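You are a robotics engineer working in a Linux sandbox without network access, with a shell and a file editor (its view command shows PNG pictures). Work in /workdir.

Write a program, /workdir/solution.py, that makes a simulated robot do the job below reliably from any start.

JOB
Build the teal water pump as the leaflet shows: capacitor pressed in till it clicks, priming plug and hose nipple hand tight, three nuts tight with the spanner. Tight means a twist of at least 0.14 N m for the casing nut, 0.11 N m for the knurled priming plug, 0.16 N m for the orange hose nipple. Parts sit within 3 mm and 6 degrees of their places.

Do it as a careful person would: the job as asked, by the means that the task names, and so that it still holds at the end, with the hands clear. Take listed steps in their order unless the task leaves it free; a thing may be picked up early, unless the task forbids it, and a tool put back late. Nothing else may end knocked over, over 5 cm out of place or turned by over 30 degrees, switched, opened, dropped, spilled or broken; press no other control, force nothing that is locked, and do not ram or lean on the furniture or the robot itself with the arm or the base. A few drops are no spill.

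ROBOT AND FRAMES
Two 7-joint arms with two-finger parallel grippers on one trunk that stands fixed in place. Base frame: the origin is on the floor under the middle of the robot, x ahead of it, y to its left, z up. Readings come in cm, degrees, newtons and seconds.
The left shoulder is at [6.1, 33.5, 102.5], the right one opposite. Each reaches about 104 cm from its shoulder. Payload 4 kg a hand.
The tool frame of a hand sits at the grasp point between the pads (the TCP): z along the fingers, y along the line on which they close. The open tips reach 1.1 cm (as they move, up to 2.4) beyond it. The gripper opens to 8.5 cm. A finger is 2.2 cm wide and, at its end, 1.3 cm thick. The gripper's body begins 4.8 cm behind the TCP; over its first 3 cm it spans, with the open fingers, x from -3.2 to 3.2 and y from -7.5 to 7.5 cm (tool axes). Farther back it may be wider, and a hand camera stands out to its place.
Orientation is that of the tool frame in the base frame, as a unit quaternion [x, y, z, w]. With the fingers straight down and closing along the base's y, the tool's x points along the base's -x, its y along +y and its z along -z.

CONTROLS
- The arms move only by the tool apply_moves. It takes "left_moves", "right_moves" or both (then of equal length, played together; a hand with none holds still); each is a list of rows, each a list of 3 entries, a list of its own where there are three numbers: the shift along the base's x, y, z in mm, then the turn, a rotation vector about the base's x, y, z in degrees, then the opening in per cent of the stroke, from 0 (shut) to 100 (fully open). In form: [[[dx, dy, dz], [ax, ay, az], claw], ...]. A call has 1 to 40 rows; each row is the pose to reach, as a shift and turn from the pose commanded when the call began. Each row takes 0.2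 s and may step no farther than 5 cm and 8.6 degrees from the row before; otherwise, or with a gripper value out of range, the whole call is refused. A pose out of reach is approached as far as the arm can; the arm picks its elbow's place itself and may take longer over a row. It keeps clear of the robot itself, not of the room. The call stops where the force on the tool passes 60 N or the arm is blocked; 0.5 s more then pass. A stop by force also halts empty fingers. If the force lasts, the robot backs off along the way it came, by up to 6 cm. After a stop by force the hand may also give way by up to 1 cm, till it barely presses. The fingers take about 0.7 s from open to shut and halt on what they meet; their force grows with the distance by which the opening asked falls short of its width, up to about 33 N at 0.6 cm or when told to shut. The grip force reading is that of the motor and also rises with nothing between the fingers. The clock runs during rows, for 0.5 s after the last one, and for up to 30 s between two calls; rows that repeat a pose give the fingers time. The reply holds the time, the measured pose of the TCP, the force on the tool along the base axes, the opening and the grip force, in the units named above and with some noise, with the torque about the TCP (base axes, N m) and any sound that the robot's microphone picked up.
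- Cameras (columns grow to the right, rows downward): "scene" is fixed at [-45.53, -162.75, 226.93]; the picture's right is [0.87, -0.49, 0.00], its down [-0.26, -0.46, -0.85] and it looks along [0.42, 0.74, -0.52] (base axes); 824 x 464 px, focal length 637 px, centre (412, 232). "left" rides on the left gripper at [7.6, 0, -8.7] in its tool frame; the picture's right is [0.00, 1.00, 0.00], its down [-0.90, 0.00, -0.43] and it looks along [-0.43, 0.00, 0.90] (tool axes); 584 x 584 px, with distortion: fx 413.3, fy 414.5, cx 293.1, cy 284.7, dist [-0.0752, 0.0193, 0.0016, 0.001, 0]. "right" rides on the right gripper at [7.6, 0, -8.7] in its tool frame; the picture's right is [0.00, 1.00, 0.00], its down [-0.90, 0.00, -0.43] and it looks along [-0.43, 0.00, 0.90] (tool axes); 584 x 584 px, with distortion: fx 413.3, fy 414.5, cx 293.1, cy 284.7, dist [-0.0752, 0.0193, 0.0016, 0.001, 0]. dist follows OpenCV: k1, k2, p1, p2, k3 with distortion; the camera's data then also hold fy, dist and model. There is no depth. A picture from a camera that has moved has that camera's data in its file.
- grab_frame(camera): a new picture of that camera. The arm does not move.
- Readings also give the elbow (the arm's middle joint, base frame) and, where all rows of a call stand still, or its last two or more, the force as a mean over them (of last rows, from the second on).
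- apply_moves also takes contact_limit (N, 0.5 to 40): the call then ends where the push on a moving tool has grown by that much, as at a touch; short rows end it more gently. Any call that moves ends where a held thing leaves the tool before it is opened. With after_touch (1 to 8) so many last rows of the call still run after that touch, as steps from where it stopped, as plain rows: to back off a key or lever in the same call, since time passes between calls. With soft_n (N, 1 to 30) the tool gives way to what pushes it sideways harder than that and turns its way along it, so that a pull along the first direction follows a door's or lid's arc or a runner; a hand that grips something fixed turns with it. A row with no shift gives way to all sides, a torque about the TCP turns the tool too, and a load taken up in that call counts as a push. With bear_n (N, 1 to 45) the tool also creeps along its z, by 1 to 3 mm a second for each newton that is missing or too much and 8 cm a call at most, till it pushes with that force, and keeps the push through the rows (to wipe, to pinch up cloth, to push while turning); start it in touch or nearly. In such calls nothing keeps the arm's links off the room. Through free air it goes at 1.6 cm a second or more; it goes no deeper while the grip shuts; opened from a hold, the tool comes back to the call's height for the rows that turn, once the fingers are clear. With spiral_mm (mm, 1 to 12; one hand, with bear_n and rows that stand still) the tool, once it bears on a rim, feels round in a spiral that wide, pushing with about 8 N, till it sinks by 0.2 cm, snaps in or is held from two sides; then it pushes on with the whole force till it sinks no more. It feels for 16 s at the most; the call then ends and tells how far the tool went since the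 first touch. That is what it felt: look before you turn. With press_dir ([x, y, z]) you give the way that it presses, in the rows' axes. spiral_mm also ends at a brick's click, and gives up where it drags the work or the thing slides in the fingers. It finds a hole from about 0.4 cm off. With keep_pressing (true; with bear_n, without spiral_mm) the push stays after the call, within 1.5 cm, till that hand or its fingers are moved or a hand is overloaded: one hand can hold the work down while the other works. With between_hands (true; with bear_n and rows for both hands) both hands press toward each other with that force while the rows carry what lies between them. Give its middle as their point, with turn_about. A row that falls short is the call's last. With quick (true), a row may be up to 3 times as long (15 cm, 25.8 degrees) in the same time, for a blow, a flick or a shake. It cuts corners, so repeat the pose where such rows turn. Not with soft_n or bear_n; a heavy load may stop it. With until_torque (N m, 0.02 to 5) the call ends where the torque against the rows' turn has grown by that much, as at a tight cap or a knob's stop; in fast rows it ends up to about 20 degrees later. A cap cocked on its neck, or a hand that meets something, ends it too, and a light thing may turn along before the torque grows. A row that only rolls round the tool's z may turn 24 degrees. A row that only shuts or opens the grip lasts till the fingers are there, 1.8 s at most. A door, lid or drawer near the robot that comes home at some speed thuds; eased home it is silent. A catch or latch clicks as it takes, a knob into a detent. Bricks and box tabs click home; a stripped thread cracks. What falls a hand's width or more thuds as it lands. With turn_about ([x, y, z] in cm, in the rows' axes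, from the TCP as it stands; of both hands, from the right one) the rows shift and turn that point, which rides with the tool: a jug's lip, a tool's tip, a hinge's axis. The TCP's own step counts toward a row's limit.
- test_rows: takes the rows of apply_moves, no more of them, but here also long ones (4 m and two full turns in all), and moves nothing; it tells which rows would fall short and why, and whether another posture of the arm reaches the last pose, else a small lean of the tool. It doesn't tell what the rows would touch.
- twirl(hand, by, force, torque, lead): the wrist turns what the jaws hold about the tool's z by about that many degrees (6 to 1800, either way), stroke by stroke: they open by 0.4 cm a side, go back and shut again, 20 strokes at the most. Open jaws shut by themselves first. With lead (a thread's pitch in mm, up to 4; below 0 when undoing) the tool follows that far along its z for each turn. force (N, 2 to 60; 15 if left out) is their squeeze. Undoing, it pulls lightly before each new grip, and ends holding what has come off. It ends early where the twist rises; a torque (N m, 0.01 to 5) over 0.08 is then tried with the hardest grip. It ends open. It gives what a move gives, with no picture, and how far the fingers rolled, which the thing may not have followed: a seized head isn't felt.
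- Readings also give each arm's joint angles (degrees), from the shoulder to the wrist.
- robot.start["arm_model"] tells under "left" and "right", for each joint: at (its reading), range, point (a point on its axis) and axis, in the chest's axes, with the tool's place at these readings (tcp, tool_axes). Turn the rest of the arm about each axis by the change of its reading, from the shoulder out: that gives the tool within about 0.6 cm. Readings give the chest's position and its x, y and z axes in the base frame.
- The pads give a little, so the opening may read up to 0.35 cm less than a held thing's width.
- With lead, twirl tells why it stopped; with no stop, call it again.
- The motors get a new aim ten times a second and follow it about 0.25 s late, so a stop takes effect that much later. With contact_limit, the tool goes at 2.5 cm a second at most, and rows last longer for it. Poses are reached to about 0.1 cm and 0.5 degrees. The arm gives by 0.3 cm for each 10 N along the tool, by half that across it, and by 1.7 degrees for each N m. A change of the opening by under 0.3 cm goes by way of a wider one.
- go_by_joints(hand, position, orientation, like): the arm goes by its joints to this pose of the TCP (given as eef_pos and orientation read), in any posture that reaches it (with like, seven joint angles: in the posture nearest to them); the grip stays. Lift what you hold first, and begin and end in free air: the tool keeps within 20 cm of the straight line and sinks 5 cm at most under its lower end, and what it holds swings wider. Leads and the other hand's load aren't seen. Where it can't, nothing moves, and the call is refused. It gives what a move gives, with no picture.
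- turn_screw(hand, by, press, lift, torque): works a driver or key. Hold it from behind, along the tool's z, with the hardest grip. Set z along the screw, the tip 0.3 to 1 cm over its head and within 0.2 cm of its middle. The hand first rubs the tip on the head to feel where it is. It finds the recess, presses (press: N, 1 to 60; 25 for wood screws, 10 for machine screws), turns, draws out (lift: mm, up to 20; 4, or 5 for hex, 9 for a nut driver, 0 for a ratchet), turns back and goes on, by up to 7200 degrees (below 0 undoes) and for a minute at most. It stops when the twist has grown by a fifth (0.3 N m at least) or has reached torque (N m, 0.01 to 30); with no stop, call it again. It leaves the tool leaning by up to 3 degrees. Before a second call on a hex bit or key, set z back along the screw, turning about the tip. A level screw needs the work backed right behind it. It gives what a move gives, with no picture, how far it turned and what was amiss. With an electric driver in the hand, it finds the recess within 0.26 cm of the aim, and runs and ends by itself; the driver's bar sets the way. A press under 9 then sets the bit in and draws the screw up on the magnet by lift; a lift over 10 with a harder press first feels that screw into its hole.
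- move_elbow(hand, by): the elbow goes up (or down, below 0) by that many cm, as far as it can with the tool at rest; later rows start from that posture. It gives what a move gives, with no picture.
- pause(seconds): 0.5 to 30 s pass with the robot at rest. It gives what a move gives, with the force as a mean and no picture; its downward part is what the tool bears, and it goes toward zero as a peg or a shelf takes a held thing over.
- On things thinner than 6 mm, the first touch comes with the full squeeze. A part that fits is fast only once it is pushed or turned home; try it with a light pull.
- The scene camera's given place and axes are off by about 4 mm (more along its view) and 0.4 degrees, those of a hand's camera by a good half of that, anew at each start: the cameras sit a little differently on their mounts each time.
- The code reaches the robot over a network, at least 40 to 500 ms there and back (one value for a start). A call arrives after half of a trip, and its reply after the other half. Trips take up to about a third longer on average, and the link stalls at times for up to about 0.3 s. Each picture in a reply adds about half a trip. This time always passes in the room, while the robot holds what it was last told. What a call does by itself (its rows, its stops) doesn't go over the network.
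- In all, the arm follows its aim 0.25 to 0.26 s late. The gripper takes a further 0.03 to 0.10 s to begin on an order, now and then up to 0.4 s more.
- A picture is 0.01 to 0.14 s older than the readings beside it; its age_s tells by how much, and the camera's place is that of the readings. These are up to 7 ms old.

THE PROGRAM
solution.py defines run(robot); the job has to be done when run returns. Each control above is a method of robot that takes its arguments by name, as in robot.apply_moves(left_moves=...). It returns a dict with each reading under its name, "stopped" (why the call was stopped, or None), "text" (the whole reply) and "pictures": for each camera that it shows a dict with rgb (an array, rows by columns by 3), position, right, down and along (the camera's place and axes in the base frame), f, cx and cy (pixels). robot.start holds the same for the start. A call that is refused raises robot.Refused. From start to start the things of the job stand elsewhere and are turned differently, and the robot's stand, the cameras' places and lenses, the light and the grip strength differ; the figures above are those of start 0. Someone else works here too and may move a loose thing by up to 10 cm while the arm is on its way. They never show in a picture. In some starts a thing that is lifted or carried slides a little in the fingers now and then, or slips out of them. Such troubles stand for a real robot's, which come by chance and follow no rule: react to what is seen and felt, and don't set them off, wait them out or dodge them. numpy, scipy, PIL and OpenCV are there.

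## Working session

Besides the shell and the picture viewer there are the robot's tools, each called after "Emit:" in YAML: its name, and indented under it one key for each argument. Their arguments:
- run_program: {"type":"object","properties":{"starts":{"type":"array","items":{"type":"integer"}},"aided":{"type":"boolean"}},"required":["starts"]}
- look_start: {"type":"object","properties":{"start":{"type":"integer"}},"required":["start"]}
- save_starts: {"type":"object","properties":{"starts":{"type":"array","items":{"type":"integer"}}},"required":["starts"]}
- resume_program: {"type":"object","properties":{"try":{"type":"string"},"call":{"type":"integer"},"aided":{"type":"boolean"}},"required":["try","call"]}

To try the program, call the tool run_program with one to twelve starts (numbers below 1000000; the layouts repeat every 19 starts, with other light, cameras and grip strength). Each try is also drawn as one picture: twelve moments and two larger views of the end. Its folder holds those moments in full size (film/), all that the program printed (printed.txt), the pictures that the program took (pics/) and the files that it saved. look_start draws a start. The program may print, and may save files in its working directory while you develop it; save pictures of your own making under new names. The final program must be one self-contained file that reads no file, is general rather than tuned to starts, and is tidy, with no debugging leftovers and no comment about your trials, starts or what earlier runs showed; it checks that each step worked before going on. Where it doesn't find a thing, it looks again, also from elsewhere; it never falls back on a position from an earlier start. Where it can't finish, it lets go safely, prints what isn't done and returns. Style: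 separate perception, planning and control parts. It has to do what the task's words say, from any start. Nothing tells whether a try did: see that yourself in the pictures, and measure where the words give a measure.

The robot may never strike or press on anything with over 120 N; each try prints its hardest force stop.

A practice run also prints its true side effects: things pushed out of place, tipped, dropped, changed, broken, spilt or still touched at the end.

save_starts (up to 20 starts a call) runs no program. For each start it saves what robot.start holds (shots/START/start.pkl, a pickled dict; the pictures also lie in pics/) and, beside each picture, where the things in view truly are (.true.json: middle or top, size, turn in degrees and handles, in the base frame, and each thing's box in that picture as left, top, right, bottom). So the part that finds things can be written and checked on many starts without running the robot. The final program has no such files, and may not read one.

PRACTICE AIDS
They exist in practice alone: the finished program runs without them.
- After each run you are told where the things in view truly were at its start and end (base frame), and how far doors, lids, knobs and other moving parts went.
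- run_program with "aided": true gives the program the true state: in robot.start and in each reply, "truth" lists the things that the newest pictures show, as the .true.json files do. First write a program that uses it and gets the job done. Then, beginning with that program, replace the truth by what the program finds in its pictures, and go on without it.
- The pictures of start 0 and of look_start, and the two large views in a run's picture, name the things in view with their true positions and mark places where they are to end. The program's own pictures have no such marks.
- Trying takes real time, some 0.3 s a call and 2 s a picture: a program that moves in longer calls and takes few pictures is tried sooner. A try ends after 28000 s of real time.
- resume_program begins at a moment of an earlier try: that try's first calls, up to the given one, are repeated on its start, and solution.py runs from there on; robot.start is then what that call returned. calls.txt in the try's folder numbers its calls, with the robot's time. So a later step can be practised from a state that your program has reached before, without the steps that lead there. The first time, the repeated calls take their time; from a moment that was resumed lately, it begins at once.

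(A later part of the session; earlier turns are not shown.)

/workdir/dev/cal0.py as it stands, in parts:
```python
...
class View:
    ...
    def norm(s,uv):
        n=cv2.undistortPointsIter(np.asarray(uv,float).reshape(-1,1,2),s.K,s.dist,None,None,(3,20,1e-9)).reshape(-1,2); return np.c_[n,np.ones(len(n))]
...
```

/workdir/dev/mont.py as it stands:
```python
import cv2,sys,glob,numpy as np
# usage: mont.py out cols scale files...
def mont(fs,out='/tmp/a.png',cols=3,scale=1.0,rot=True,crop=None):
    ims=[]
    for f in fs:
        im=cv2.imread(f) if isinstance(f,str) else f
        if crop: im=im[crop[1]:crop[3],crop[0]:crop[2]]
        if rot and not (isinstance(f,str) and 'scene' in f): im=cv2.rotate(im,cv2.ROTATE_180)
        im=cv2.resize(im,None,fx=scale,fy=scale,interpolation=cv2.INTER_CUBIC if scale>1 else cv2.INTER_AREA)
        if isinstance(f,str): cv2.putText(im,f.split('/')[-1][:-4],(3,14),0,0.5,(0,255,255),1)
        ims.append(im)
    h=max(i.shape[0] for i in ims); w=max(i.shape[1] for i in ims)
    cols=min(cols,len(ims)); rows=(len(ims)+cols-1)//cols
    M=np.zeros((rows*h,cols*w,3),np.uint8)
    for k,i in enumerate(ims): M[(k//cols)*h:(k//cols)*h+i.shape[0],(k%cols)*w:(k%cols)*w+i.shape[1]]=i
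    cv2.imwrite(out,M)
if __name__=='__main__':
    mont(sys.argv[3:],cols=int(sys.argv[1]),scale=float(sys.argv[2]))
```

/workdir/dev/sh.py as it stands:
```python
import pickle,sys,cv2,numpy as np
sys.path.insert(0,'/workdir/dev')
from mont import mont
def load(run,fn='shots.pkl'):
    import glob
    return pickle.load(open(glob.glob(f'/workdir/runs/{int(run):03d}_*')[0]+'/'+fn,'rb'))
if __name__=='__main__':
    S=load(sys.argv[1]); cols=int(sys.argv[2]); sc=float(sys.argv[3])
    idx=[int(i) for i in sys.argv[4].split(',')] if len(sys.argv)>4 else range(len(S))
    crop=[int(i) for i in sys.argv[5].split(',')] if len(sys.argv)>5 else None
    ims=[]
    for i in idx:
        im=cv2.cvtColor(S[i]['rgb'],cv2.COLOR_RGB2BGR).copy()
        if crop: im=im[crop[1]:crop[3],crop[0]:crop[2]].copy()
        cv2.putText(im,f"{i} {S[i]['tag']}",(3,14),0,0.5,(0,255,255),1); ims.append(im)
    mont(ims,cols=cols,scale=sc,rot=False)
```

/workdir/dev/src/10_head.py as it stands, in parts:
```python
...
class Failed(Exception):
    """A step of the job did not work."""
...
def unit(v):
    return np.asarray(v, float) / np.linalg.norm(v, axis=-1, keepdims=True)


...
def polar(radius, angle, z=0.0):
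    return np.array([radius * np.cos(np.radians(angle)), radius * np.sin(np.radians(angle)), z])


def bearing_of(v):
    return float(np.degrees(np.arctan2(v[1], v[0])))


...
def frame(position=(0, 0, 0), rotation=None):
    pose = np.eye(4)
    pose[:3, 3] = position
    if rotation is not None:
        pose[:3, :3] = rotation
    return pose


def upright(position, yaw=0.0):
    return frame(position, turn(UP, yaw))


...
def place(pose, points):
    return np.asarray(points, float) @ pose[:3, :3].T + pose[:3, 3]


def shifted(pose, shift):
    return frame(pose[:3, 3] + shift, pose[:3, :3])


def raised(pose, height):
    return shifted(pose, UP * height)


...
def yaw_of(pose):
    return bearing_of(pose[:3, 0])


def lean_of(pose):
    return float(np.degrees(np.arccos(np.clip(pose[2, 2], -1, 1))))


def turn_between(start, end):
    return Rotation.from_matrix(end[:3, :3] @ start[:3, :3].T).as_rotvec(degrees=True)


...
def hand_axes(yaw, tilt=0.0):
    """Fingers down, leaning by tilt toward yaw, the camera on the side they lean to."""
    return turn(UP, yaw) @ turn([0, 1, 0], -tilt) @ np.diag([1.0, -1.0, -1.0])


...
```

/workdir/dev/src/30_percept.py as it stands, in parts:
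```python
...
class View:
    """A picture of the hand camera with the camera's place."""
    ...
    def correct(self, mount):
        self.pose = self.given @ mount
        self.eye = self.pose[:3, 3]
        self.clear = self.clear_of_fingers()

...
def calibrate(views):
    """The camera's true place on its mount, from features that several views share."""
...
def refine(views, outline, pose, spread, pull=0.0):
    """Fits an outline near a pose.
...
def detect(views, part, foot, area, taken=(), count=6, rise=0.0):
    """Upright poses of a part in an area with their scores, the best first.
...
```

View /tmp/a.png

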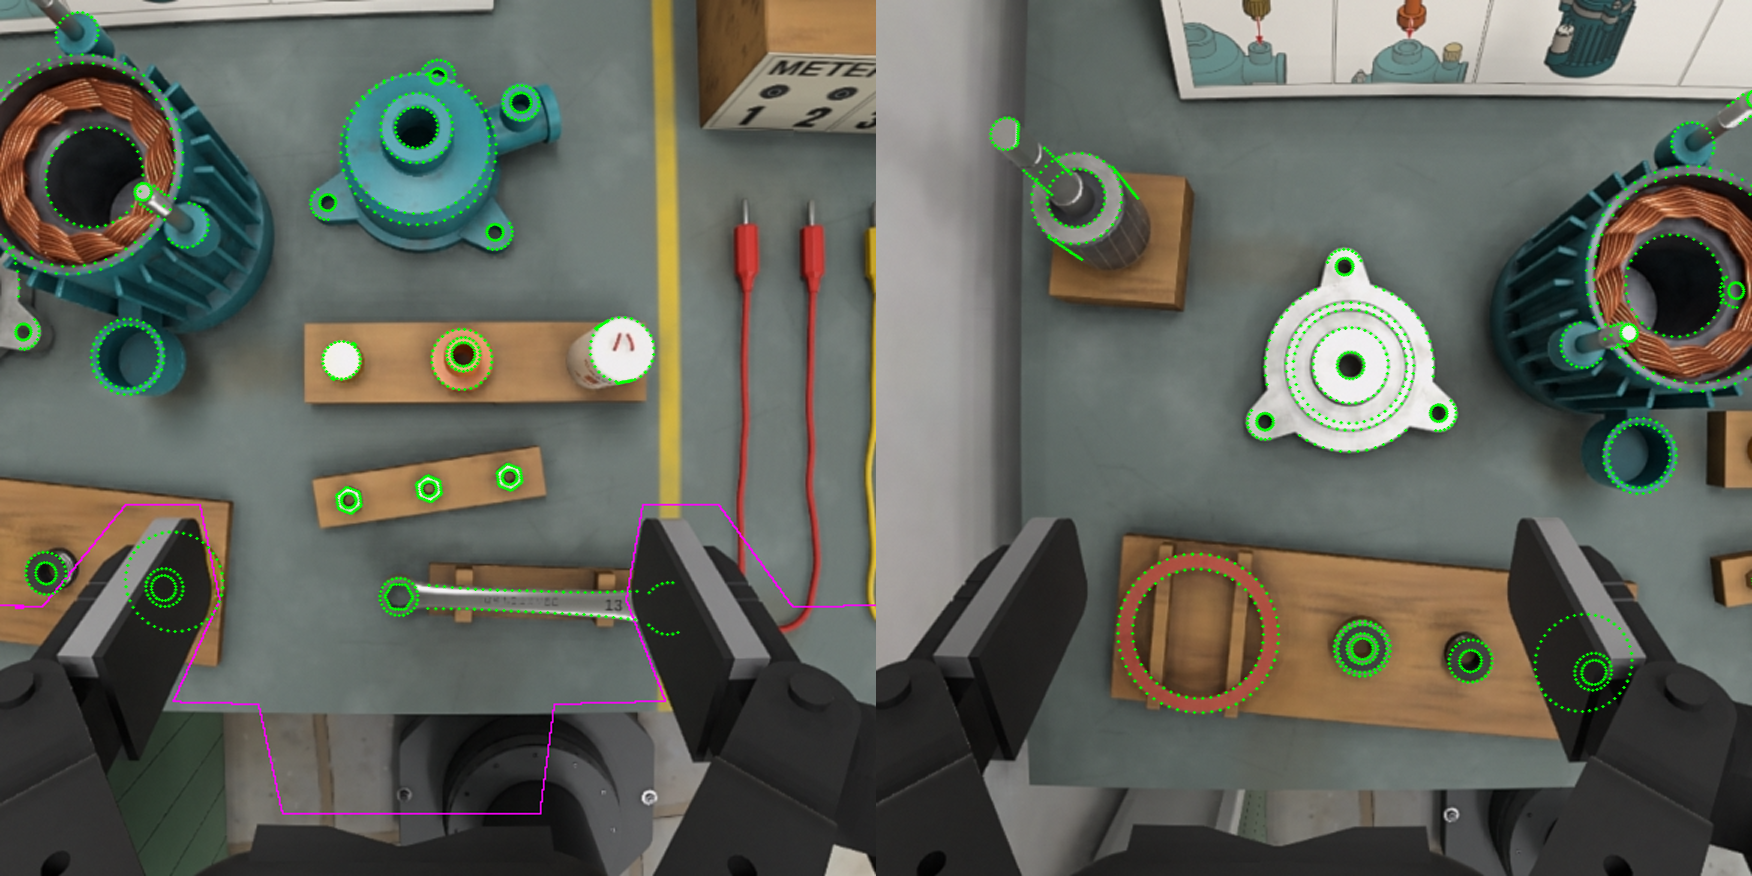

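```bash
cd /workdir; cat > dev/src/40_plan.py <<'E'
# ======================================================================================
# Planning
# ======================================================================================

CAMERA_AT = np.array([7.6, 0.0, -8.7])
CAMERA_LOOK = unit([-0.43, 0.0, 0.903])
LEVEL_TILT = 25.5           # at this lean of the hand its camera looks straight down
WRIST_BACK = 30.95
WRIST_REACH = 72.3


def view_pose(target, distance, yaw=0.0, tilt=LEVEL_TILT):
    """The hand's pose from which its camera looks at a point."""
    axes = hand_axes(yaw, tilt)
    return frame(target - axes @ (distance * CAMERA_LOOK + CAMERA_AT), axes)


def between(start, end, share):
    rotation = Rotation.from_rotvec(turn_between(start, end) * share, degrees=True).as_matrix()
    return frame(start[:3, 3] + share * (end[:3, 3] - start[:3, 3]), rotation @ start[:3, :3])


class Kinematics:
    """The arm's chain of joints, to choose postures with the elbow up and inboard."""

    def __init__(self, model, chest):
        self.rest, self.range = np.array(model["at"]), np.array(model["range"])
        self.points, self.axes = np.array(model["point"]) + chest, unit(model["axis"])
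        self.tool = frame(np.array(model["tcp"]) + chest, np.array(model["tool_axes"]).T)
        self.shoulder = self.points[1]

    def forward(self, angles):
        rotations = Rotation.from_rotvec(self.axes * (angles - self.rest)[:, None], degrees=True).as_matrix()
        link, points, axes = np.eye(4), [], []
        for point, axis, rotation in zip(self.points, self.axes, rotations):
            points.append(place(link, point))
            axes.append(link[:3, :3] @ axis)
            link = link @ frame(point - rotation @ point, rotation)
        return link @ self.tool, np.array(points), np.array(axes)

    def solve(self, pose, swivel):
        angles = np.array([0, 45, swivel, 60, 0, 60, np.clip(-yaw_of(pose), -165, 165)], float)
        free = [0, 1, 3, 4, 5, 6]
        for _ in range(80):
            tool, points, axes = self.forward(angles)
            miss = np.r_[pose[:3, 3] - tool[:3, 3], 30 * np.radians(turn_between(tool, pose))]
            if np.abs(miss).max() < 0.05:
                return angles, points[3]
            jacobian = np.c_[np.cross(axes, tool[:3, 3] - points), 30 * axes].T[:, free]
            step = np.degrees(np.linalg.solve(jacobian.T @ jacobian + 2 * np.eye(6), jacobian.T @ miss))
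            angles[free] += step * min(1, 20 / np.abs(step).max())
            angles = np.clip(angles, self.range[:, 0] + 2, self.range[:, 1] - 2)
        return None, None

    def posture(self, pose):
        for swivel in range(10, 70, 10):
            angles, elbow = self.solve(pose, swivel)
            if angles is not None and elbow[1] < self.shoulder[1] + 2.5:
                return angles
        return None

    def stretch(self, pose):
        return float(np.linalg.norm(place(pose, [0, 0, -WRIST_BACK]) - self.shoulder))

    def reaches(self, pose):
        return self.stretch(pose) < WRIST_REACH

    def heading(self, point):
        return bearing_of(point - self.shoulder)

    def within_reach(self, pose):
        """The pose, drawn toward the shoulder on its level as far as needed."""
        while not self.reaches(pose):
            pose = shifted(pose, polar(-0.2, self.heading(pose[:3, 3])))
        return pose


E
cat > dev/src/50_arm.py <<'E'
# ======================================================================================
# Control
# ======================================================================================

STROKE = 8.5


class Arm:
    """The left arm, moved by absolute poses."""

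    def __init__(self, robot):
        self.robot = robot
        self.kinematics = Kinematics(robot.start["arm_model"]["left"],
                                     np.array(robot.start["chest position"]))
        self.mount = np.eye(4)
        self.opening = STROKE
        self.heard = ""
        self.read(robot.start)

    def read(self, reply):
        self.reply = reply
        self.pose = frame(reply["left_eef_pos"], Rotation.from_quat(reply["left_orientation"]).as_matrix())
        self.width = reply["left_width"]
        self.force = np.array(reply["left_force"])
        self.torque = np.array(reply["left_wrist_torque"])
        self.stopped = reply["stopped"]
        self.heard += reply["text"]
        return self.stopped

    def call(self, control, **arguments):
        return self.read(getattr(self.robot, control)(**arguments))

    def play(self, steps, **options):
        """Runs rows given as (shift, turn, opening) from where the hand is."""
        rows = [[[float(v) for v in np.multiply(shift, 10)], [float(v) for v in rotation],
                 float(np.clip(100 * opening / STROKE, 0, 100))] for shift, rotation, opening in steps]
        self.opening = steps[-1][2]
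        return self.call("apply_moves", left_moves=rows, **options)

    def step(self, shift=(0, 0, 0), rotation=(0, 0, 0), pace=3.0, spin=6.0, hold=0, opening=None, **options):
        """Shifts and turns the hand in a straight line, by at most pace and spin a row."""
        shift, rotation = np.array(shift, float), np.array(rotation, float)
        opening = self.opening if opening is None else opening
        count = int(np.ceil(max(np.linalg.norm(shift) / pace, np.linalg.norm(rotation) / spin, 1e-6)))
        count = min(count, 40 - hold)
        shares = [min(1, (k + 1) / count) for k in range(count + hold)]
        return self.play([(shift * s, rotation * s, opening) for s in shares], **options)

    def move(self, pose, **options):
        return self.step(pose[:3, 3] - self.pose[:3, 3], turn_between(self.pose, pose), **options)

    def settle(self, pose, within=0.035, tries=5):
        """Moves to a pose and takes out what the joints' friction leaves of the error."""
        for attempt in range(tries):
            miss = pose[:3, 3] - self.pose[:3, 3]
            if np.linalg.norm(miss * [1, 1, 0.6]) < within and np.linalg.norm(turn_between(self.pose, pose)) < 0.4:
                break
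            if self.move(pose, hold=2, pace=2.0):
                break

    def swing(self, pose):
        """Goes to a pose in free air by the joints, which also renews the posture."""
        angles = self.kinematics.posture(pose)
        if angles is None:
            raise Failed("a place is out of the arm's reach")
        self.call("go_by_joints", hand="left", position=pose[:3, 3].tolist(),
                  orientation=Rotation.from_matrix(pose[:3, :3]).as_quat().tolist(), like=angles.tolist())

    def travel(self, pose, clear):
        """Goes up to the clear height, across, and down to the pose."""
        def aloft(at):
            return self.kinematics.within_reach(raised(at, max(0.0, clear - at[2, 3])))

        if self.pose[2, 3] < clear - 0.5:
            self.move(aloft(self.pose))
        self.swing(aloft(pose))
        if np.linalg.norm(self.pose[:3, 3] - pose[:3, 3]) > 0.3:
            self.move(pose)

    def grip(self, opening):
        self.step(opening=opening, hold=2)
        return self.width

    def wait(self, seconds=0.5):
        self.call("pause", seconds=seconds)

    def look(self):
        self.wait()
        picture = self.robot.grab_frame(camera="left")["pictures"]["left"]
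        return View(picture, self.pose, self.width, self.mount)


E
cat > dev/hooks.py <<'E'
# ---------------------------------------------------------------- dev hooks
import pickle, time as _time, os as _os, traceback as _tb
DEV = dict(n=0, shots=[], verbose=True, t0=_time.time())
def fmt(p): return f"({p[0,3]:.2f},{p[1,3]:.2f},{p[2,3]:.2f}) y{yaw_of(p):.1f} l{lean_of(p):.1f}"
_LOG=open('log.txt','w')
def log(*a):
    print(*a,file=_LOG,flush=True)
def say(*a):
    print(*a); log(*a)
class Spy:
    def __init__(s, robot): s.r = robot; s.start = robot.start; s.Refused = robot.Refused
    def __getattr__(s, name):
        f = getattr(s.r, name)
        def g(**kw):
            r = f(**kw); DEV['n'] += 1
            if name == 'grab_frame':
                p = dict(r['pictures'][kw['camera']]); l = DEV['last']
                p.update(tcp=l['left_eef_pos'], quat=l['left_orientation'], width=l['left_width'], tag=str(DEV['n']), truth=r.get('truth'))
                p['png']=cv2.imencode('.jpg',p.pop('rgb'),[1,97])[1]
                DEV['shots'].append(p); log(f"#{DEV['n']} picture {len(DEV['shots'])-1}")
                if DEV.get('truth') and r.get('truth'): log('   T', '; '.join(f"{t['name'].split()[-1]} {t['centre']} y{t.get('yaw')} t{t.get('tilt')}" for t in (r['truth']['things'] if isinstance(r['truth'],dict) else r['truth']) if any(k in t['name'] for k in DEV['truth'])))
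            elif 'left_eef_pos' in r:
                DEV['last'] = r
                if name=='pause' and not DEV.get('pauses'): return r
                extra = ' | '.join(l for l in r['text'].split('\n') if not l.startswith(('t:', 'left_', 'right_', 'chest', 'left joints', 'truth','stops so far','hardest')))
                R = Rotation.from_quat(r['left_orientation']).as_matrix()
                o = {k: v for k, v in kw.items() if k not in ('left_moves', 'position', 'orientation', 'like', 'hand')}
                last=kw['left_moves'][-1] if 'left_moves' in kw else None
                cmd=f"[{len(kw['left_moves'])}] {np.round(last[0],1).tolist()} r{np.linalg.norm(last[1]):.1f} c{last[2]:.0f}" if last else ''
                log(f"#{DEV['n']} {name[:5]} {cmd} {o or ''} t{r['t']} -> {r['left_eef_pos']} y{bearing_of(R[:,0]):.1f} l{np.degrees(np.arccos(np.clip(-R[2,2],-1,1))):.1f} F{r['left_force']} T{r['left_wrist_torque']} w{r['left_width']} g{r['left_grip_force']} q3,4={r['left_joint angles'][2]:.0f},{r['left_joint angles'][3]:.0f} {extra}".replace(', ',','))
            return r
        return g
def checkpoint(job, name):
    r = job.arm.robot; job.arm.robot = None; rep=job.arm.reply; job.arm.reply=None
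    import dill_lite
def _state(job):
    a=job.arm
    return dict(job={k:v for k,v in job.__dict__.items() if k not in ('arm','views')}, kin=a.kinematics.__dict__, mount=a.mount, opening=a.opening, n=DEV['n'])
def checkpoint(job, name):
    pickle.dump(_state(job), open(f'ck_{name}.pkl', 'wb')); say(f"CHECKPOINT {name} call {DEV['n']} t{DEV['last']['t']} real {_time.time()-DEV['t0']:.0f}")
def restore(robot, fn):
    st = pickle.load(open(fn, 'rb')); DEV['n'] = st['n']
    arm = Arm.__new__(Arm); arm.robot = robot; arm.kinematics = Kinematics.__new__(Kinematics); arm.kinematics.__dict__.update(st['kin'])
    arm.mount = st['mount']; arm.opening = st['opening']; arm.heard = ''
    arm.read(robot.start if 'left_eef_pos' in robot.start else robot.pause(seconds=0.5))
    job = Job.__new__(Job); job.arm = arm; job.__dict__.update(st['job']); return job
def dev_run(robot, body):
    spy = Spy(robot); DEV['last'] = robot.start
    try: body(spy)
    except Exception: say(_tb.format_exc())
    finally:
        pickle.dump(DEV['shots'], open('shots.pkl', 'wb')); say('real', round(_time.time()-DEV['t0']), 'calls', DEV['n'])
E
python3 - <<'E'
import re
s=open('/workdir/dev/hooks.py').read()
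s=s.replace("""def checkpoint(job, name):
    r = job.arm.robot; job.arm.robot = None; rep=job.arm.reply; job.arm.reply=None
    import dill_lite
""","")
open('/workdir/dev/hooks.py','w').write(s)
s=open('/workdir/dev/sh.py').read()
s=s.replace("    return pickle.load(open(glob.glob(f'/workdir/runs/{int(run):03d}_*')[0]+'/'+fn,'rb'))","""    S=pickle.load(open(glob.glob(f'/workdir/runs/{int(run):03d}_*')[0]+'/'+fn,'rb'))
    if isinstance(S,list):
        for p in S:
            if 'png' in p: p['rgb']=cv2.imdecode(p['png'],1)
    return S""")
open('/workdir/dev/sh.py','w').write(s)
E
cat > dev/build.sh <<'E'
#!/bin/bash
# build.sh final | build.sh experiment.py
cd /workdir
if [ "$1" = final ]; then cat dev/src/*.py > solution.py; else cat dev/src/*.py dev/hooks.py "$1" > solution.py; fi
python3 -m py_compile solution.py
E
chmod +x dev/build.sh
cat > dev/src/60_job.py <<'E'
# ======================================================================================
# The job
# ======================================================================================

BENCH_GUESS = 74.0
WORK_AREA = (46.0, 91.0, -4.0, 61.0)
LOOSE = (HOUSING, CASING, SHIELD, GASKET, IMPELLER, ROTOR, SPANNER, BEARING, NIPPLE, CAPACITOR, SEAL, PLUG)


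class Job:
    def __init__(self, robot):
        self.arm = Arm(robot)
        self.bench = BENCH_GUESS
        self.where = {}

    def survey(self):
        arm = self.arm
        arm.call("go_by_joints", hand="right", position=[37, -35, 108], orientation=[0, 1, 0, 0])
        views = []
        for x, y, distance, yaw, tilt in ((54, 42, 36, 0, 25), (70, 44, 36, 0, 25), (76, 32, 34, 0, 55),
                                          (66, 30, 37, 60, 15), (60, 30, 37, 0, 0), (66, 24, 37, -65, 15),
                                          (68, 14, 36, 0, 25), (52, 14, 32, 0, 25)):
            arm.swing(arm.kinematics.within_reach(view_pose(np.array([x, y, self.bench]), distance, yaw, tilt)))
            views.append(arm.look())
        arm.mount = calibrate(views)
        for view in views:
            view.correct(arm.mount)
        level = [views[k] for k in (0, 1, 6, 7)]
        taken = []
        for part in LOOSE:
            found = detect(level, part, self.bench + part.rest, WORK_AREA, taken, rise=0.3)
            say(part.name, ' | '.join(fmt(p) + f' s{s:.2f}' for p, s in found[:2]))
            self.where[part.name] = found[0][0]
            taken.append((found[0][0], part.radius))
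        found = detect(level, NUT, self.bench + NUT.rest, WORK_AREA, taken, rise=0.3)
        say('nut', ' | '.join(fmt(p) + f' s{s:.2f}' for p, s in found[:4]))
        self.nuts = [p for p, s in found[:3]]

E
cat > dev/e.py <<'E'
def run(robot): dev_run(robot, body)
def body(robot):
    job=Job(robot); a=job.arm
    job.survey(); checkpoint(job,'survey')
    DEV['truth']=['housing']
    H=job.where['housing']
    def hold_cup(H): return H@frame(CUP+[0,0,-1.3],hand_axes(0,20))@frame((0,0,-1.4))
    g=hold_cup(H)
    a.grip(6.0)
    a.travel(g@frame((0,0,-6)),97)
    v=a.look(); H,s=refine([v],HOUSING.outline,H,(.5,.5,0,0,0,3)); say(fmt(H),s)
    g=hold_cup(H); a.move(g,pace=1.5); a.settle(g); a.grip(0); a.look()
    T=upright((69,31,H[2,3]),0)
    g2=hold_cup(T); 
    a.move(between(g,g2,0.5),pace=0.5); a.move(g2,pace=0.5,hold=2); a.look(); a.grip(6); a.move(a.pose@frame((0,0,-7)))
    v=a.look(); H,s=refine([v],HOUSING.outline,T,(.5,.5,0,0,0,3)); say(fmt(H),s)
E
dev/build.sh dev/e.py
```

```text
(no output)
```

Emit:
run_program:
  starts: [0]
  aided: true

```text
start 0: the program ran to its end; ended at 110 s after 48 calls; force stops 0; side effects: none; picture: runs/006_start0/film.png
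truly, at the start (base frame, cm): teal pump housing middle [74.6, 29.9, 81.4], turned -90.0 degrees; pump rotor middle [80.2, 56.5, 82.3], turned -95.0 degrees; pump bearing middle [57.4, 43.0, 75.5], turned -96.0 degrees; end shield middle [74.0, 43.7, 75.3], turned -87.0 degrees; red gasket middle [58.3, 52.1, 76.1], turned -96.0 degrees; shaft seal middle [56.8, 37.0, 75.7], turned -96.0 degrees; brass impeller middle [56.1, 30.0, 75.7], turned -96.0 degrees; teal pump casing middle [80.5, 14.8, 77.1], turned -101.0 degrees; pump capacitor middle [68.5, 6.2, 78.7], turned -90.0 degrees; casing nut middle [60.9, 19.8, 75.5], turned -82.0 degrees; casing nut middle [61.5, 15.3, 75.5], turned -82.0 degrees; casing nut middle [62.1, 10.8, 75.5], turned -82.0 degrees; knurled priming plug middle [68.5, 19.9, 76.1], turned -90.0 degrees; orange hose nipple middle [68.5, 13.5, 77.2], turned -90.0 degrees; pump parts board middle [57.3, 42.2, 75.0], turned -96.0 degrees; spanner middle [55.3, 9.4, 75.8], turned -92.0 degrees
truly, at the end (base frame, cm): teal pump housing middle [67.5, 30.9, 81.4], turned -92.0 degrees; pump rotor middle [80.2, 56.5, 82.3], turned -95.0 degrees; pump bearing middle [57.4, 43.0, 75.5], turned -96.0 degrees; end shield middle [74.0, 43.7, 75.3], turned -87.0 degrees; red gasket middle [58.3, 52.1, 76.1], turned -96.0 degrees; shaft seal middle [56.8, 37.0, 75.7], turned -96.0 degrees; brass impeller middle [56.1, 30.0, 75.7], turned -96.0 degrees; teal pump casing middle [80.5, 14.8, 77.1], turned -101.0 degrees; pump capacitor middle [68.5, 6.2, 78.7], turned -90.0 degrees; casing nut middle [60.9, 19.8, 75.5], turned -82.0 degrees; casing nut middle [61.5, 15.3, 75.5], turned -82.0 degrees; knurled priming plug middle [68.5, 19.9, 76.1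], turned -90.0 degrees; orange hose nipple middle [68.5, 13.5, 77.2], turned -90.0 degrees; pump parts board middle [57.3, 42.2, 75.0], turned -96.0 degrees; nut holder middle [61.5, 15.3, 74.7], turned -82.0 degrees; fittings holder middle [68.5, 12.7, 74.9], turned -90.0 degrees
housing (76.08,29.85,74.06) y0.5 l0.0 s0.69 | (78.66,14.81,73.87) y-134.5 l0.0 s0.12
casing (79.60,15.71,74.06) y-10.7 l0.0 s0.76 | (68.56,29.82,74.25) y155.2 l0.0 s0.09
end shield (73.07,43.67,74.01) y2.9 l0.0 s0.79 | (57.43,42.81,73.71) y-45.6 l0.0 s0.10
gasket (58.29,52.08,76.03) y0.0 l0.0 s0.80
impeller (56.14,29.98,75.08) y0.0 l0.0 s0.56 | (68.50,20.04,74.80) y0.0 l0.0 s0.18
rotor (80.25,56.50,75.42) y-3.5 l0.0 s0.57 | (68.38,6.44,75.71) y-16.4 l0.0 s0.17
spanner (55.66,16.94,75.45) y-93.3 l0.0 s0.62 | (57.32,42.75,75.54) y-120.5 l0.0 s0.29
bearing (57.42,42.93,75.14) y0.0 l0.0 s0.75 | (56.66,36.93,74.79) y0.0 l0.0 s0.34
hose nipple (68.50,13.46,74.92) y0.0 l0.0 s0.76 | (67.97,20.18,75.05) y0.0 l0.0 s0.15
capacitor (68.51,6.17,75.79) y0.0 l0.0 s0.86 | (86.61,13.26,76.22) y0.0 l0.0 s0.23
shaft seal (56.83,36.96,75.06) y0.0 l0.0 s0.64 | (82.78,59.47,75.19) y0.0 l0.0 s0.27
priming plug (68.50,19.86,75.05) y0.0 l0.0 s0.71 | (55.30,2.21,75.09) y0.0 l0.0 s0.45
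nut (61.52,15.26,75.24) y8.4 l0.0 s0.74 | (62.15,10.80,75.26) y8.7 l0.0 s0.71 | (60.88,19.71,75.27) y8.6 l0.0 s0.63 | (90.35,18.66,75.20) y-2.5 l0.0 s0.41
CHECKPOINT survey call 25 t51.2 real 63
(76.09,29.87,74.06) y0.4 l0.0 0.6010569780100152
(68.95,30.78,74.06) y-1.6 l0.0 0.6081420149869791
real 102 calls 48
```

```bash
cd /workdir; d=$(ls -d runs/* | tail -1); sed -n '/CHECKPOINT/,$p' $d/log.txt
```

```text
CHECKPOINT survey call 25 t51.2 real 63
#26 apply [3] [0.0,0.0,0.0] r0.0 c71  t82.8 -> [49.02,14.01,94.91] y0.0 l25.2 F[0.8,0.2,0.5] T[0.03,0.0,0.01] w6.03 g0.0 q3,4=11,115 
#27 apply [1] [0.0,0.0,20.9] r0.0 c71  t83.6 -> [48.99,13.91,97.1] y0.0 l25.0 F[-0.3,-1.0,1.3] T[0.03,-0.02,0.0] w6.03 g0.1 q3,4=10,112 
#28 go_by   t86.7 -> [65.92,29.79,97.01] y0.4 l19.9 F[0.1,0.3,-0.1] T[-0.01,-0.02,0.02] w6.03 g0.0 q3,4=10,85 
#29 apply [4] [-0.0,-0.2,-107.5] r0.2 c71  t88.0 -> [65.95,29.61,86.22] y0.4 l19.9 F[0.2,0.1,0.5] T[0.01,-0.01,0.02] w6.03 g0.1 q3,4=8,93 
#31 picture 8
   T housing [74.6, 29.9, 81.4] y-90.0 t0
(76.09,29.87,74.06) y0.4 l0.0 0.6010569780100152
#32 apply [4] [20.3,2.3,-55.5] r0.1 c71  t90.8 -> [67.92,30.01,80.59] y0.8 l19.9 F[0.4,-0.1,0.2] T[0.01,0.02,-0.03] w6.03 g0.1 q3,4=7,92 
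#33 apply [3] [0.6,-2.0,0.3] r0.4 c71  t91.9 -> [68.02,29.79,80.75] y0.4 l20.0 F[0.3,-0.1,0.2] T[0.03,0.02,0.0] w6.03 g0.1 q3,4=7,91 
#34 apply [3] [-0.4,0.2,-1.3] r0.1 c71  t93.1 -> [67.95,29.69,80.51] y0.4 l20.0 F[-0.4,0.6,0.7] T[0.02,0.03,0.01] w6.03 g0.1 q3,4=7,91 
#35 apply [3] [0.3,1.2,1.1] r0.1 c71  t94.2 -> [68.05,29.87,80.73] y0.4 l20.0 F[-0.5,0.2,0.4] T[-0.03,0.0,0.02] w6.03 g0.0 q3,4=7,91 
#36 apply [3] [-0.7,-0.6,-1.1] r0.1 c71  t95.4 -> [67.93,29.82,80.64] y0.4 l20.0 F[-0.2,-0.2,0.1] T[0.0,0.01,0.0] w6.03 g0.0 q3,4=7,92 
#37 apply [3] [0.5,-0.1,-0.2] r0.1 c71  t96.6 -> [68.02,29.8,80.54] y0.8 l20.0 F[0.1,-0.4,-0.2] T[-0.02,0.01,0.04] w6.03 g0.1 q3,4=7,91 
#38 apply [3] [0.0,0.0,0.0] r0.0 c0  t98.1 -> [68.03,29.8,80.6] y0.8 l20.3 F[1.2,1.1,1.7] T[0.17,0.01,0.28] w3.67 g33.1 q3,4=7,92 
#40 picture 9
   T housing [74.6, 29.9, 81.4] y-90.0 t0
#41 apply [8] [-35.8,6.2,0.3] r0.8 c0  t101.5 -> [64.68,30.28,80.64] y-0.4 l20.3 F[5.7,-1.2,0.9] T[0.11,-0.11,-0.17] w3.67 g32.6 q3,4=5,99 
#42 apply [10] [-37.9,7.2,-0.2] r0.4 c0  t104.0 -> [60.91,31.0,80.61] y0.1 l20.0 F[6.4,-2.2,-0.2] T[0.02,-0.14,-0.2] w3.67 g33.3 q3,4=4,106 
#44 picture 10
   T housing [67.5, 30.9, 81.4] y-92.0 t0
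#45 apply [3] [0.0,0.0,0.0] r0.0 c71  t107.5 -> [60.83,31.04,80.61] y0.3 l20.0 F[-0.7,0.2,-0.4] T[0.03,0.0,-0.01] w6.09 g0.0 q3,4=4,106 
#46 apply [3] [-24.0,0.4,65.8] r0.0 c71  t108.7 -> [58.07,31.32,87.14] y0.3 l19.7 F[0.6,0.1,0.9] T[0.02,0.02,0.0] w6.09 g0.0 q3,4=6,108 
#48 picture 11
   T housing [67.5, 30.9, 81.4] y-92.0 t0
(68.95,30.78,74.06) y-1.6 l0.0 0.6081420149869791
real 102 calls 48
```

```bash
cd /workdir; cat > dev/e.py <<'E'
def run(robot): dev_run(robot, body)
def body(robot):
    say(list(robot.start.keys()))
    job=restore(robot,'/workdir/runs/006_start0/ck_survey.pkl'); a=job.arm
    T=frame((72,31,97),hand_axes(0,0)); a.travel(T,97); a.wait(1)
    cmd=T[:3,3].copy()
    def rep(t): say(t,'e',np.round((a.pose[:3,3]-cmd)*10,1),np.round(turn_between(T,a.pose),1))
    rep('go')
    rng=np.random.default_rng(1)
    for d in [(0,0,-.3)]*4+[(0,0,-.05)]*4+[(0,0,0)]*2+[(.03,0,0)]*5+[(0,.03,0)]*5+[(0,-.03,0)]*5+[(0,0,.3)]*2+[(.3,0,0),(-.3,0,0),(0,.3,0),(0,-.3,0)]:
        a.step(d); cmd+=d; e0=np.round((a.pose[:3,3]-cmd)*10,1); a.wait(1); rep(f'{d} {e0}')
    for d in [(0,0,-.3),(.05,0,0),(0,.05,0),(0,-.1,0),(0,0,-.3),(0,0,-1)]:
        cmd+=d; a.swing(frame(cmd,T[:3,:3])); e0=np.round((a.pose[:3,3]-cmd)*10,1); a.wait(1); rep(f'go {d} {e0}')
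    for k in range(4):
        n=12; a.play([((0.15*(1-i/(n-1))*(-1)**i*np.array([1,1,1])),(0,0,0),8.5) for i in range(n)]); e0=np.round((a.pose[:3,3]-cmd)*10,1); a.wait(1); rep(f'dither {e0}')
E
dev/build.sh dev/e.py
```

```text
(no output)
```

Emit:
resume_program:
  try: "006_start0"
  call: 25

```text
start 0: the program ran to its end; ended at 162 s after 85 calls; force stops 0; side effects: none; picture: runs/007_start0/film.png
truly, at the start (base frame, cm): teal pump housing middle [74.6, 29.9, 81.4], turned -90.0 degrees; pump rotor middle [80.2, 56.5, 82.3], turned -95.0 degrees; pump bearing middle [57.4, 43.0, 75.5], turned -96.0 degrees; end shield middle [74.0, 43.7, 75.3], turned -87.0 degrees; red gasket middle [58.3, 52.1, 76.1], turned -96.0 degrees; shaft seal middle [56.8, 37.0, 75.7], turned -96.0 degrees; brass impeller middle [56.1, 30.0, 75.7], turned -96.0 degrees; teal pump casing middle [80.5, 14.8, 77.1], turned -101.0 degrees; pump capacitor middle [68.5, 6.2, 78.7], turned -90.0 degrees; casing nut middle [60.9, 19.8, 75.5], turned -82.0 degrees; casing nut middle [61.5, 15.3, 75.5], turned -82.0 degrees; casing nut middle [62.1, 10.8, 75.5], turned -82.0 degrees; knurled priming plug middle [68.5, 19.9, 76.1], turned -90.0 degrees; orange hose nipple middle [68.5, 13.5, 77.2], turned -90.0 degrees; pump parts board middle [57.3, 42.2, 75.0], turned -96.0 degrees; spanner middle [55.3, 9.4, 75.8], turned -92.0 degrees
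truly, at the end (base frame, cm): teal pump housing middle [74.6, 29.9, 81.4], turned -90.0 degrees; pump rotor middle [80.2, 56.5, 82.3], turned -95.0 degrees; pump bearing middle [57.4, 43.0, 75.5], turned -96.0 degrees; end shield middle [74.0, 43.7, 75.3], turned -87.0 degrees; red gasket middle [58.3, 52.1, 76.1], turned -96.0 degrees; shaft seal middle [56.8, 37.0, 75.7], turned -96.0 degrees; brass impeller middle [56.1, 30.0, 75.7], turned -96.0 degrees; teal pump casing middle [80.5, 14.8, 77.1], turned -101.0 degrees; pump capacitor middle [68.5, 6.2, 78.7], turned -90.0 degrees; casing nut middle [60.9, 19.8, 75.5], turned -82.0 degrees; casing nut middle [61.5, 15.3, 75.5], turned -82.0 degrees; casing nut middle [62.1, 10.8, 75.5], turned -82.0 degrees; knurled priming plug middle [68.5, 19.9, 76.1], turned -90.0 degrees; orange hose nipple middle [68.5, 13.5, 77.2], turned -90.0 degrees; fittings holder middle [68.5, 12.7, 74.9], turned -90.0 degrees; pump parts board middle [57.3, 42.2, 75.0], turned -96.0 degrees
. ]
(0, 0, -0.3) [-0.3  0.1 -0.1] e [-0.3  0.1  0.3] [-0.1 -0.2  0. ]
(0, 0, -0.05) [-0.2 -0.1 -0.3] e [-0.2 -0.1 -0.1] [-0.1 -0.2  0. ]
(0, 0, -0.05) [-0.2 -0.1  0.4] e [-0.2 -0.1  0.4] [-0.1 -0.2  0. ]
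(0, 0, -0.05) [-0.2  0.  -0.3] e [-0.2  0.  -0.3] [-0.1 -0.2  0. ]
(0, 0, -0.05) [-0.2  0.   0.2] e [-0.2  0.   0.2] [-0.1 -0.2  0. ]
(0, 0, 0) [-0.2  0.   0.2] e [-0.2  0.   0.2] [-0.1 -0.2  0. ]
(0, 0, 0) [-0.2  0.   0.2] e [-0.2  0.   0.2] [-0.1 -0.2  0. ]
(0.03, 0, 0) [ 0.4 -0.4  0.3] e [ 0.1 -0.1 -0.2] [-0.1 -0.2  0. ]
(0.03, 0, 0) [-0.3 -0.2 -0.3] e [-0.3 -0.2 -0.3] [-0.1 -0.2  0. ]
(0.03, 0, 0) [-0.6 -0.2 -0.3] e [-0.6 -0.2 -0.3] [-0.1 -0.2  0. ]
(0.03, 0, 0) [-0.9 -0.2 -0.3] e [-0.9 -0.2 -0.3] [-0.1 -0.2  0. ]
(0.03, 0, 0) [ 0.  -0.8 -0.1] e [-0.1 -0.8 -0.2] [-0.1 -0.2  0. ]
(0, 0.03, 0) [ 0.2  0.2 -0.3] e [ 0.2  0.  -0.3] [-0.1 -0.2  0. ]
(0, 0.03, 0) [-0.7  0.3 -0. ] e [-0.7  0.2 -0.1] [-0.1 -0.2  0. ]
(0, 0.03, 0) [-0.7 -0.1 -0. ] e [-0.7 -0.1 -0. ] [-0.1 -0.2  0. ]
(0, 0.03, 0) [-0.7 -0.4  1. ] e [-0.7 -0.4  0.9] [-0.1 -0.2  0. ]
(0, 0.03, 0) [-0.7 -0.7  0.9] e [-0.7 -0.7  0.9] [-0.1 -0.2  0. ]
(0, -0.03, 0) [-0.7 -0.4  0.9] e [-0.7 -0.4  0.9] [-0.1 -0.2  0. ]
(0, -0.03, 0) [-0.6 -0.3 -0.2] e [-0.6 -0.3 -0.1] [-0.1 -0.2  0. ]
(0, -0.03, 0) [ 0.2 -0.3 -0.1] e [ 0.2 -0.2 -0. ] [-0.1 -0.2  0. ]
(0, -0.03, 0) [ 0.2  0.1 -0.1] e [ 0.2  0.1 -0.1] [-0.1 -0.2  0. ]
(0, -0.03, 0) [ 0.2  0.4 -0.1] e [ 0.2  0.4 -0.1] [-0.1 -0.2  0. ]
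(0, 0, 0.3) [-0.1  0.1 -0.7] e [ 0.1  0.1 -0.7] [-0.1 -0.2  0. ]
(0, 0, 0.3) [ 0.3  0.1 -0.1] e [ 0.2  0.  -0.3] [-0.1 -0.2  0. ]
(0.3, 0, 0) [0.3 0.1 0.2] e [0.3 0.  0.3] [-0.1 -0.2  0. ]
(-0.3, 0, 0) [1.2 0.  0.8] e [1.1 0.2 0.3] [-0.1 -0.2  0. ]
(0, 0.3, 0) [0.8 0.1 0.6] e [ 0.8 -0.2 -0.1] [-0.1 -0.2  0. ]
(0, -0.3, 0) [ 0.7  0.6 -0.3] e [ 0.8  0.9 -0.1] [-0.1 -0.2  0. ]
go (0, 0, -0.3) [-0.2 -0.4  0.3] e [-0.1 -0.2  0.2] [-0.1 -0.2  0. ]
go (0.05, 0, 0) [-0.6 -0.2  0.2] e [-0.6 -0.2  0.3] [-0.1 -0.2  0. ]
go (0, 0.05, 0) [-0.3  0.2  0.1] e [-0.3  0.   0.2] [-0.1 -0.2  0. ]
go (0, -0.1, 0) [ 0.3 -0.5  0.4] e [ 0.2 -0.3  0.4] [-0.1 -0.2  0. ]
go (0, 0, -0.3) [ 0.4 -0.3  0.1] e [ 0.3 -0.3  0.3] [-0.1 -0.2  0. ]
go (0, 0, -1) [ 0.  -0.1 -0. ] e [ 0.   0.  -0.1] [-0.1 -0.2  0. ]
dither [ 0.  -0.4 -0. ] e [-0.1 -0.4 -0.2] [-0.1 -0.2  0. ]
dither [0.2 0.4 0.1] e [0.2 0.4 0.1] [-0.1 -0.2  0. ]
dither [ 0.3 -0.9 -0.3] e [ 0.5 -0.9 -0.1] [-0.1 -0.2  0. ]
dither [ 0.2  0.2 -0.2] e [ 0.2  0.1 -0.1] [-0.1 -0.2  0. ]
real 93 calls 110
```

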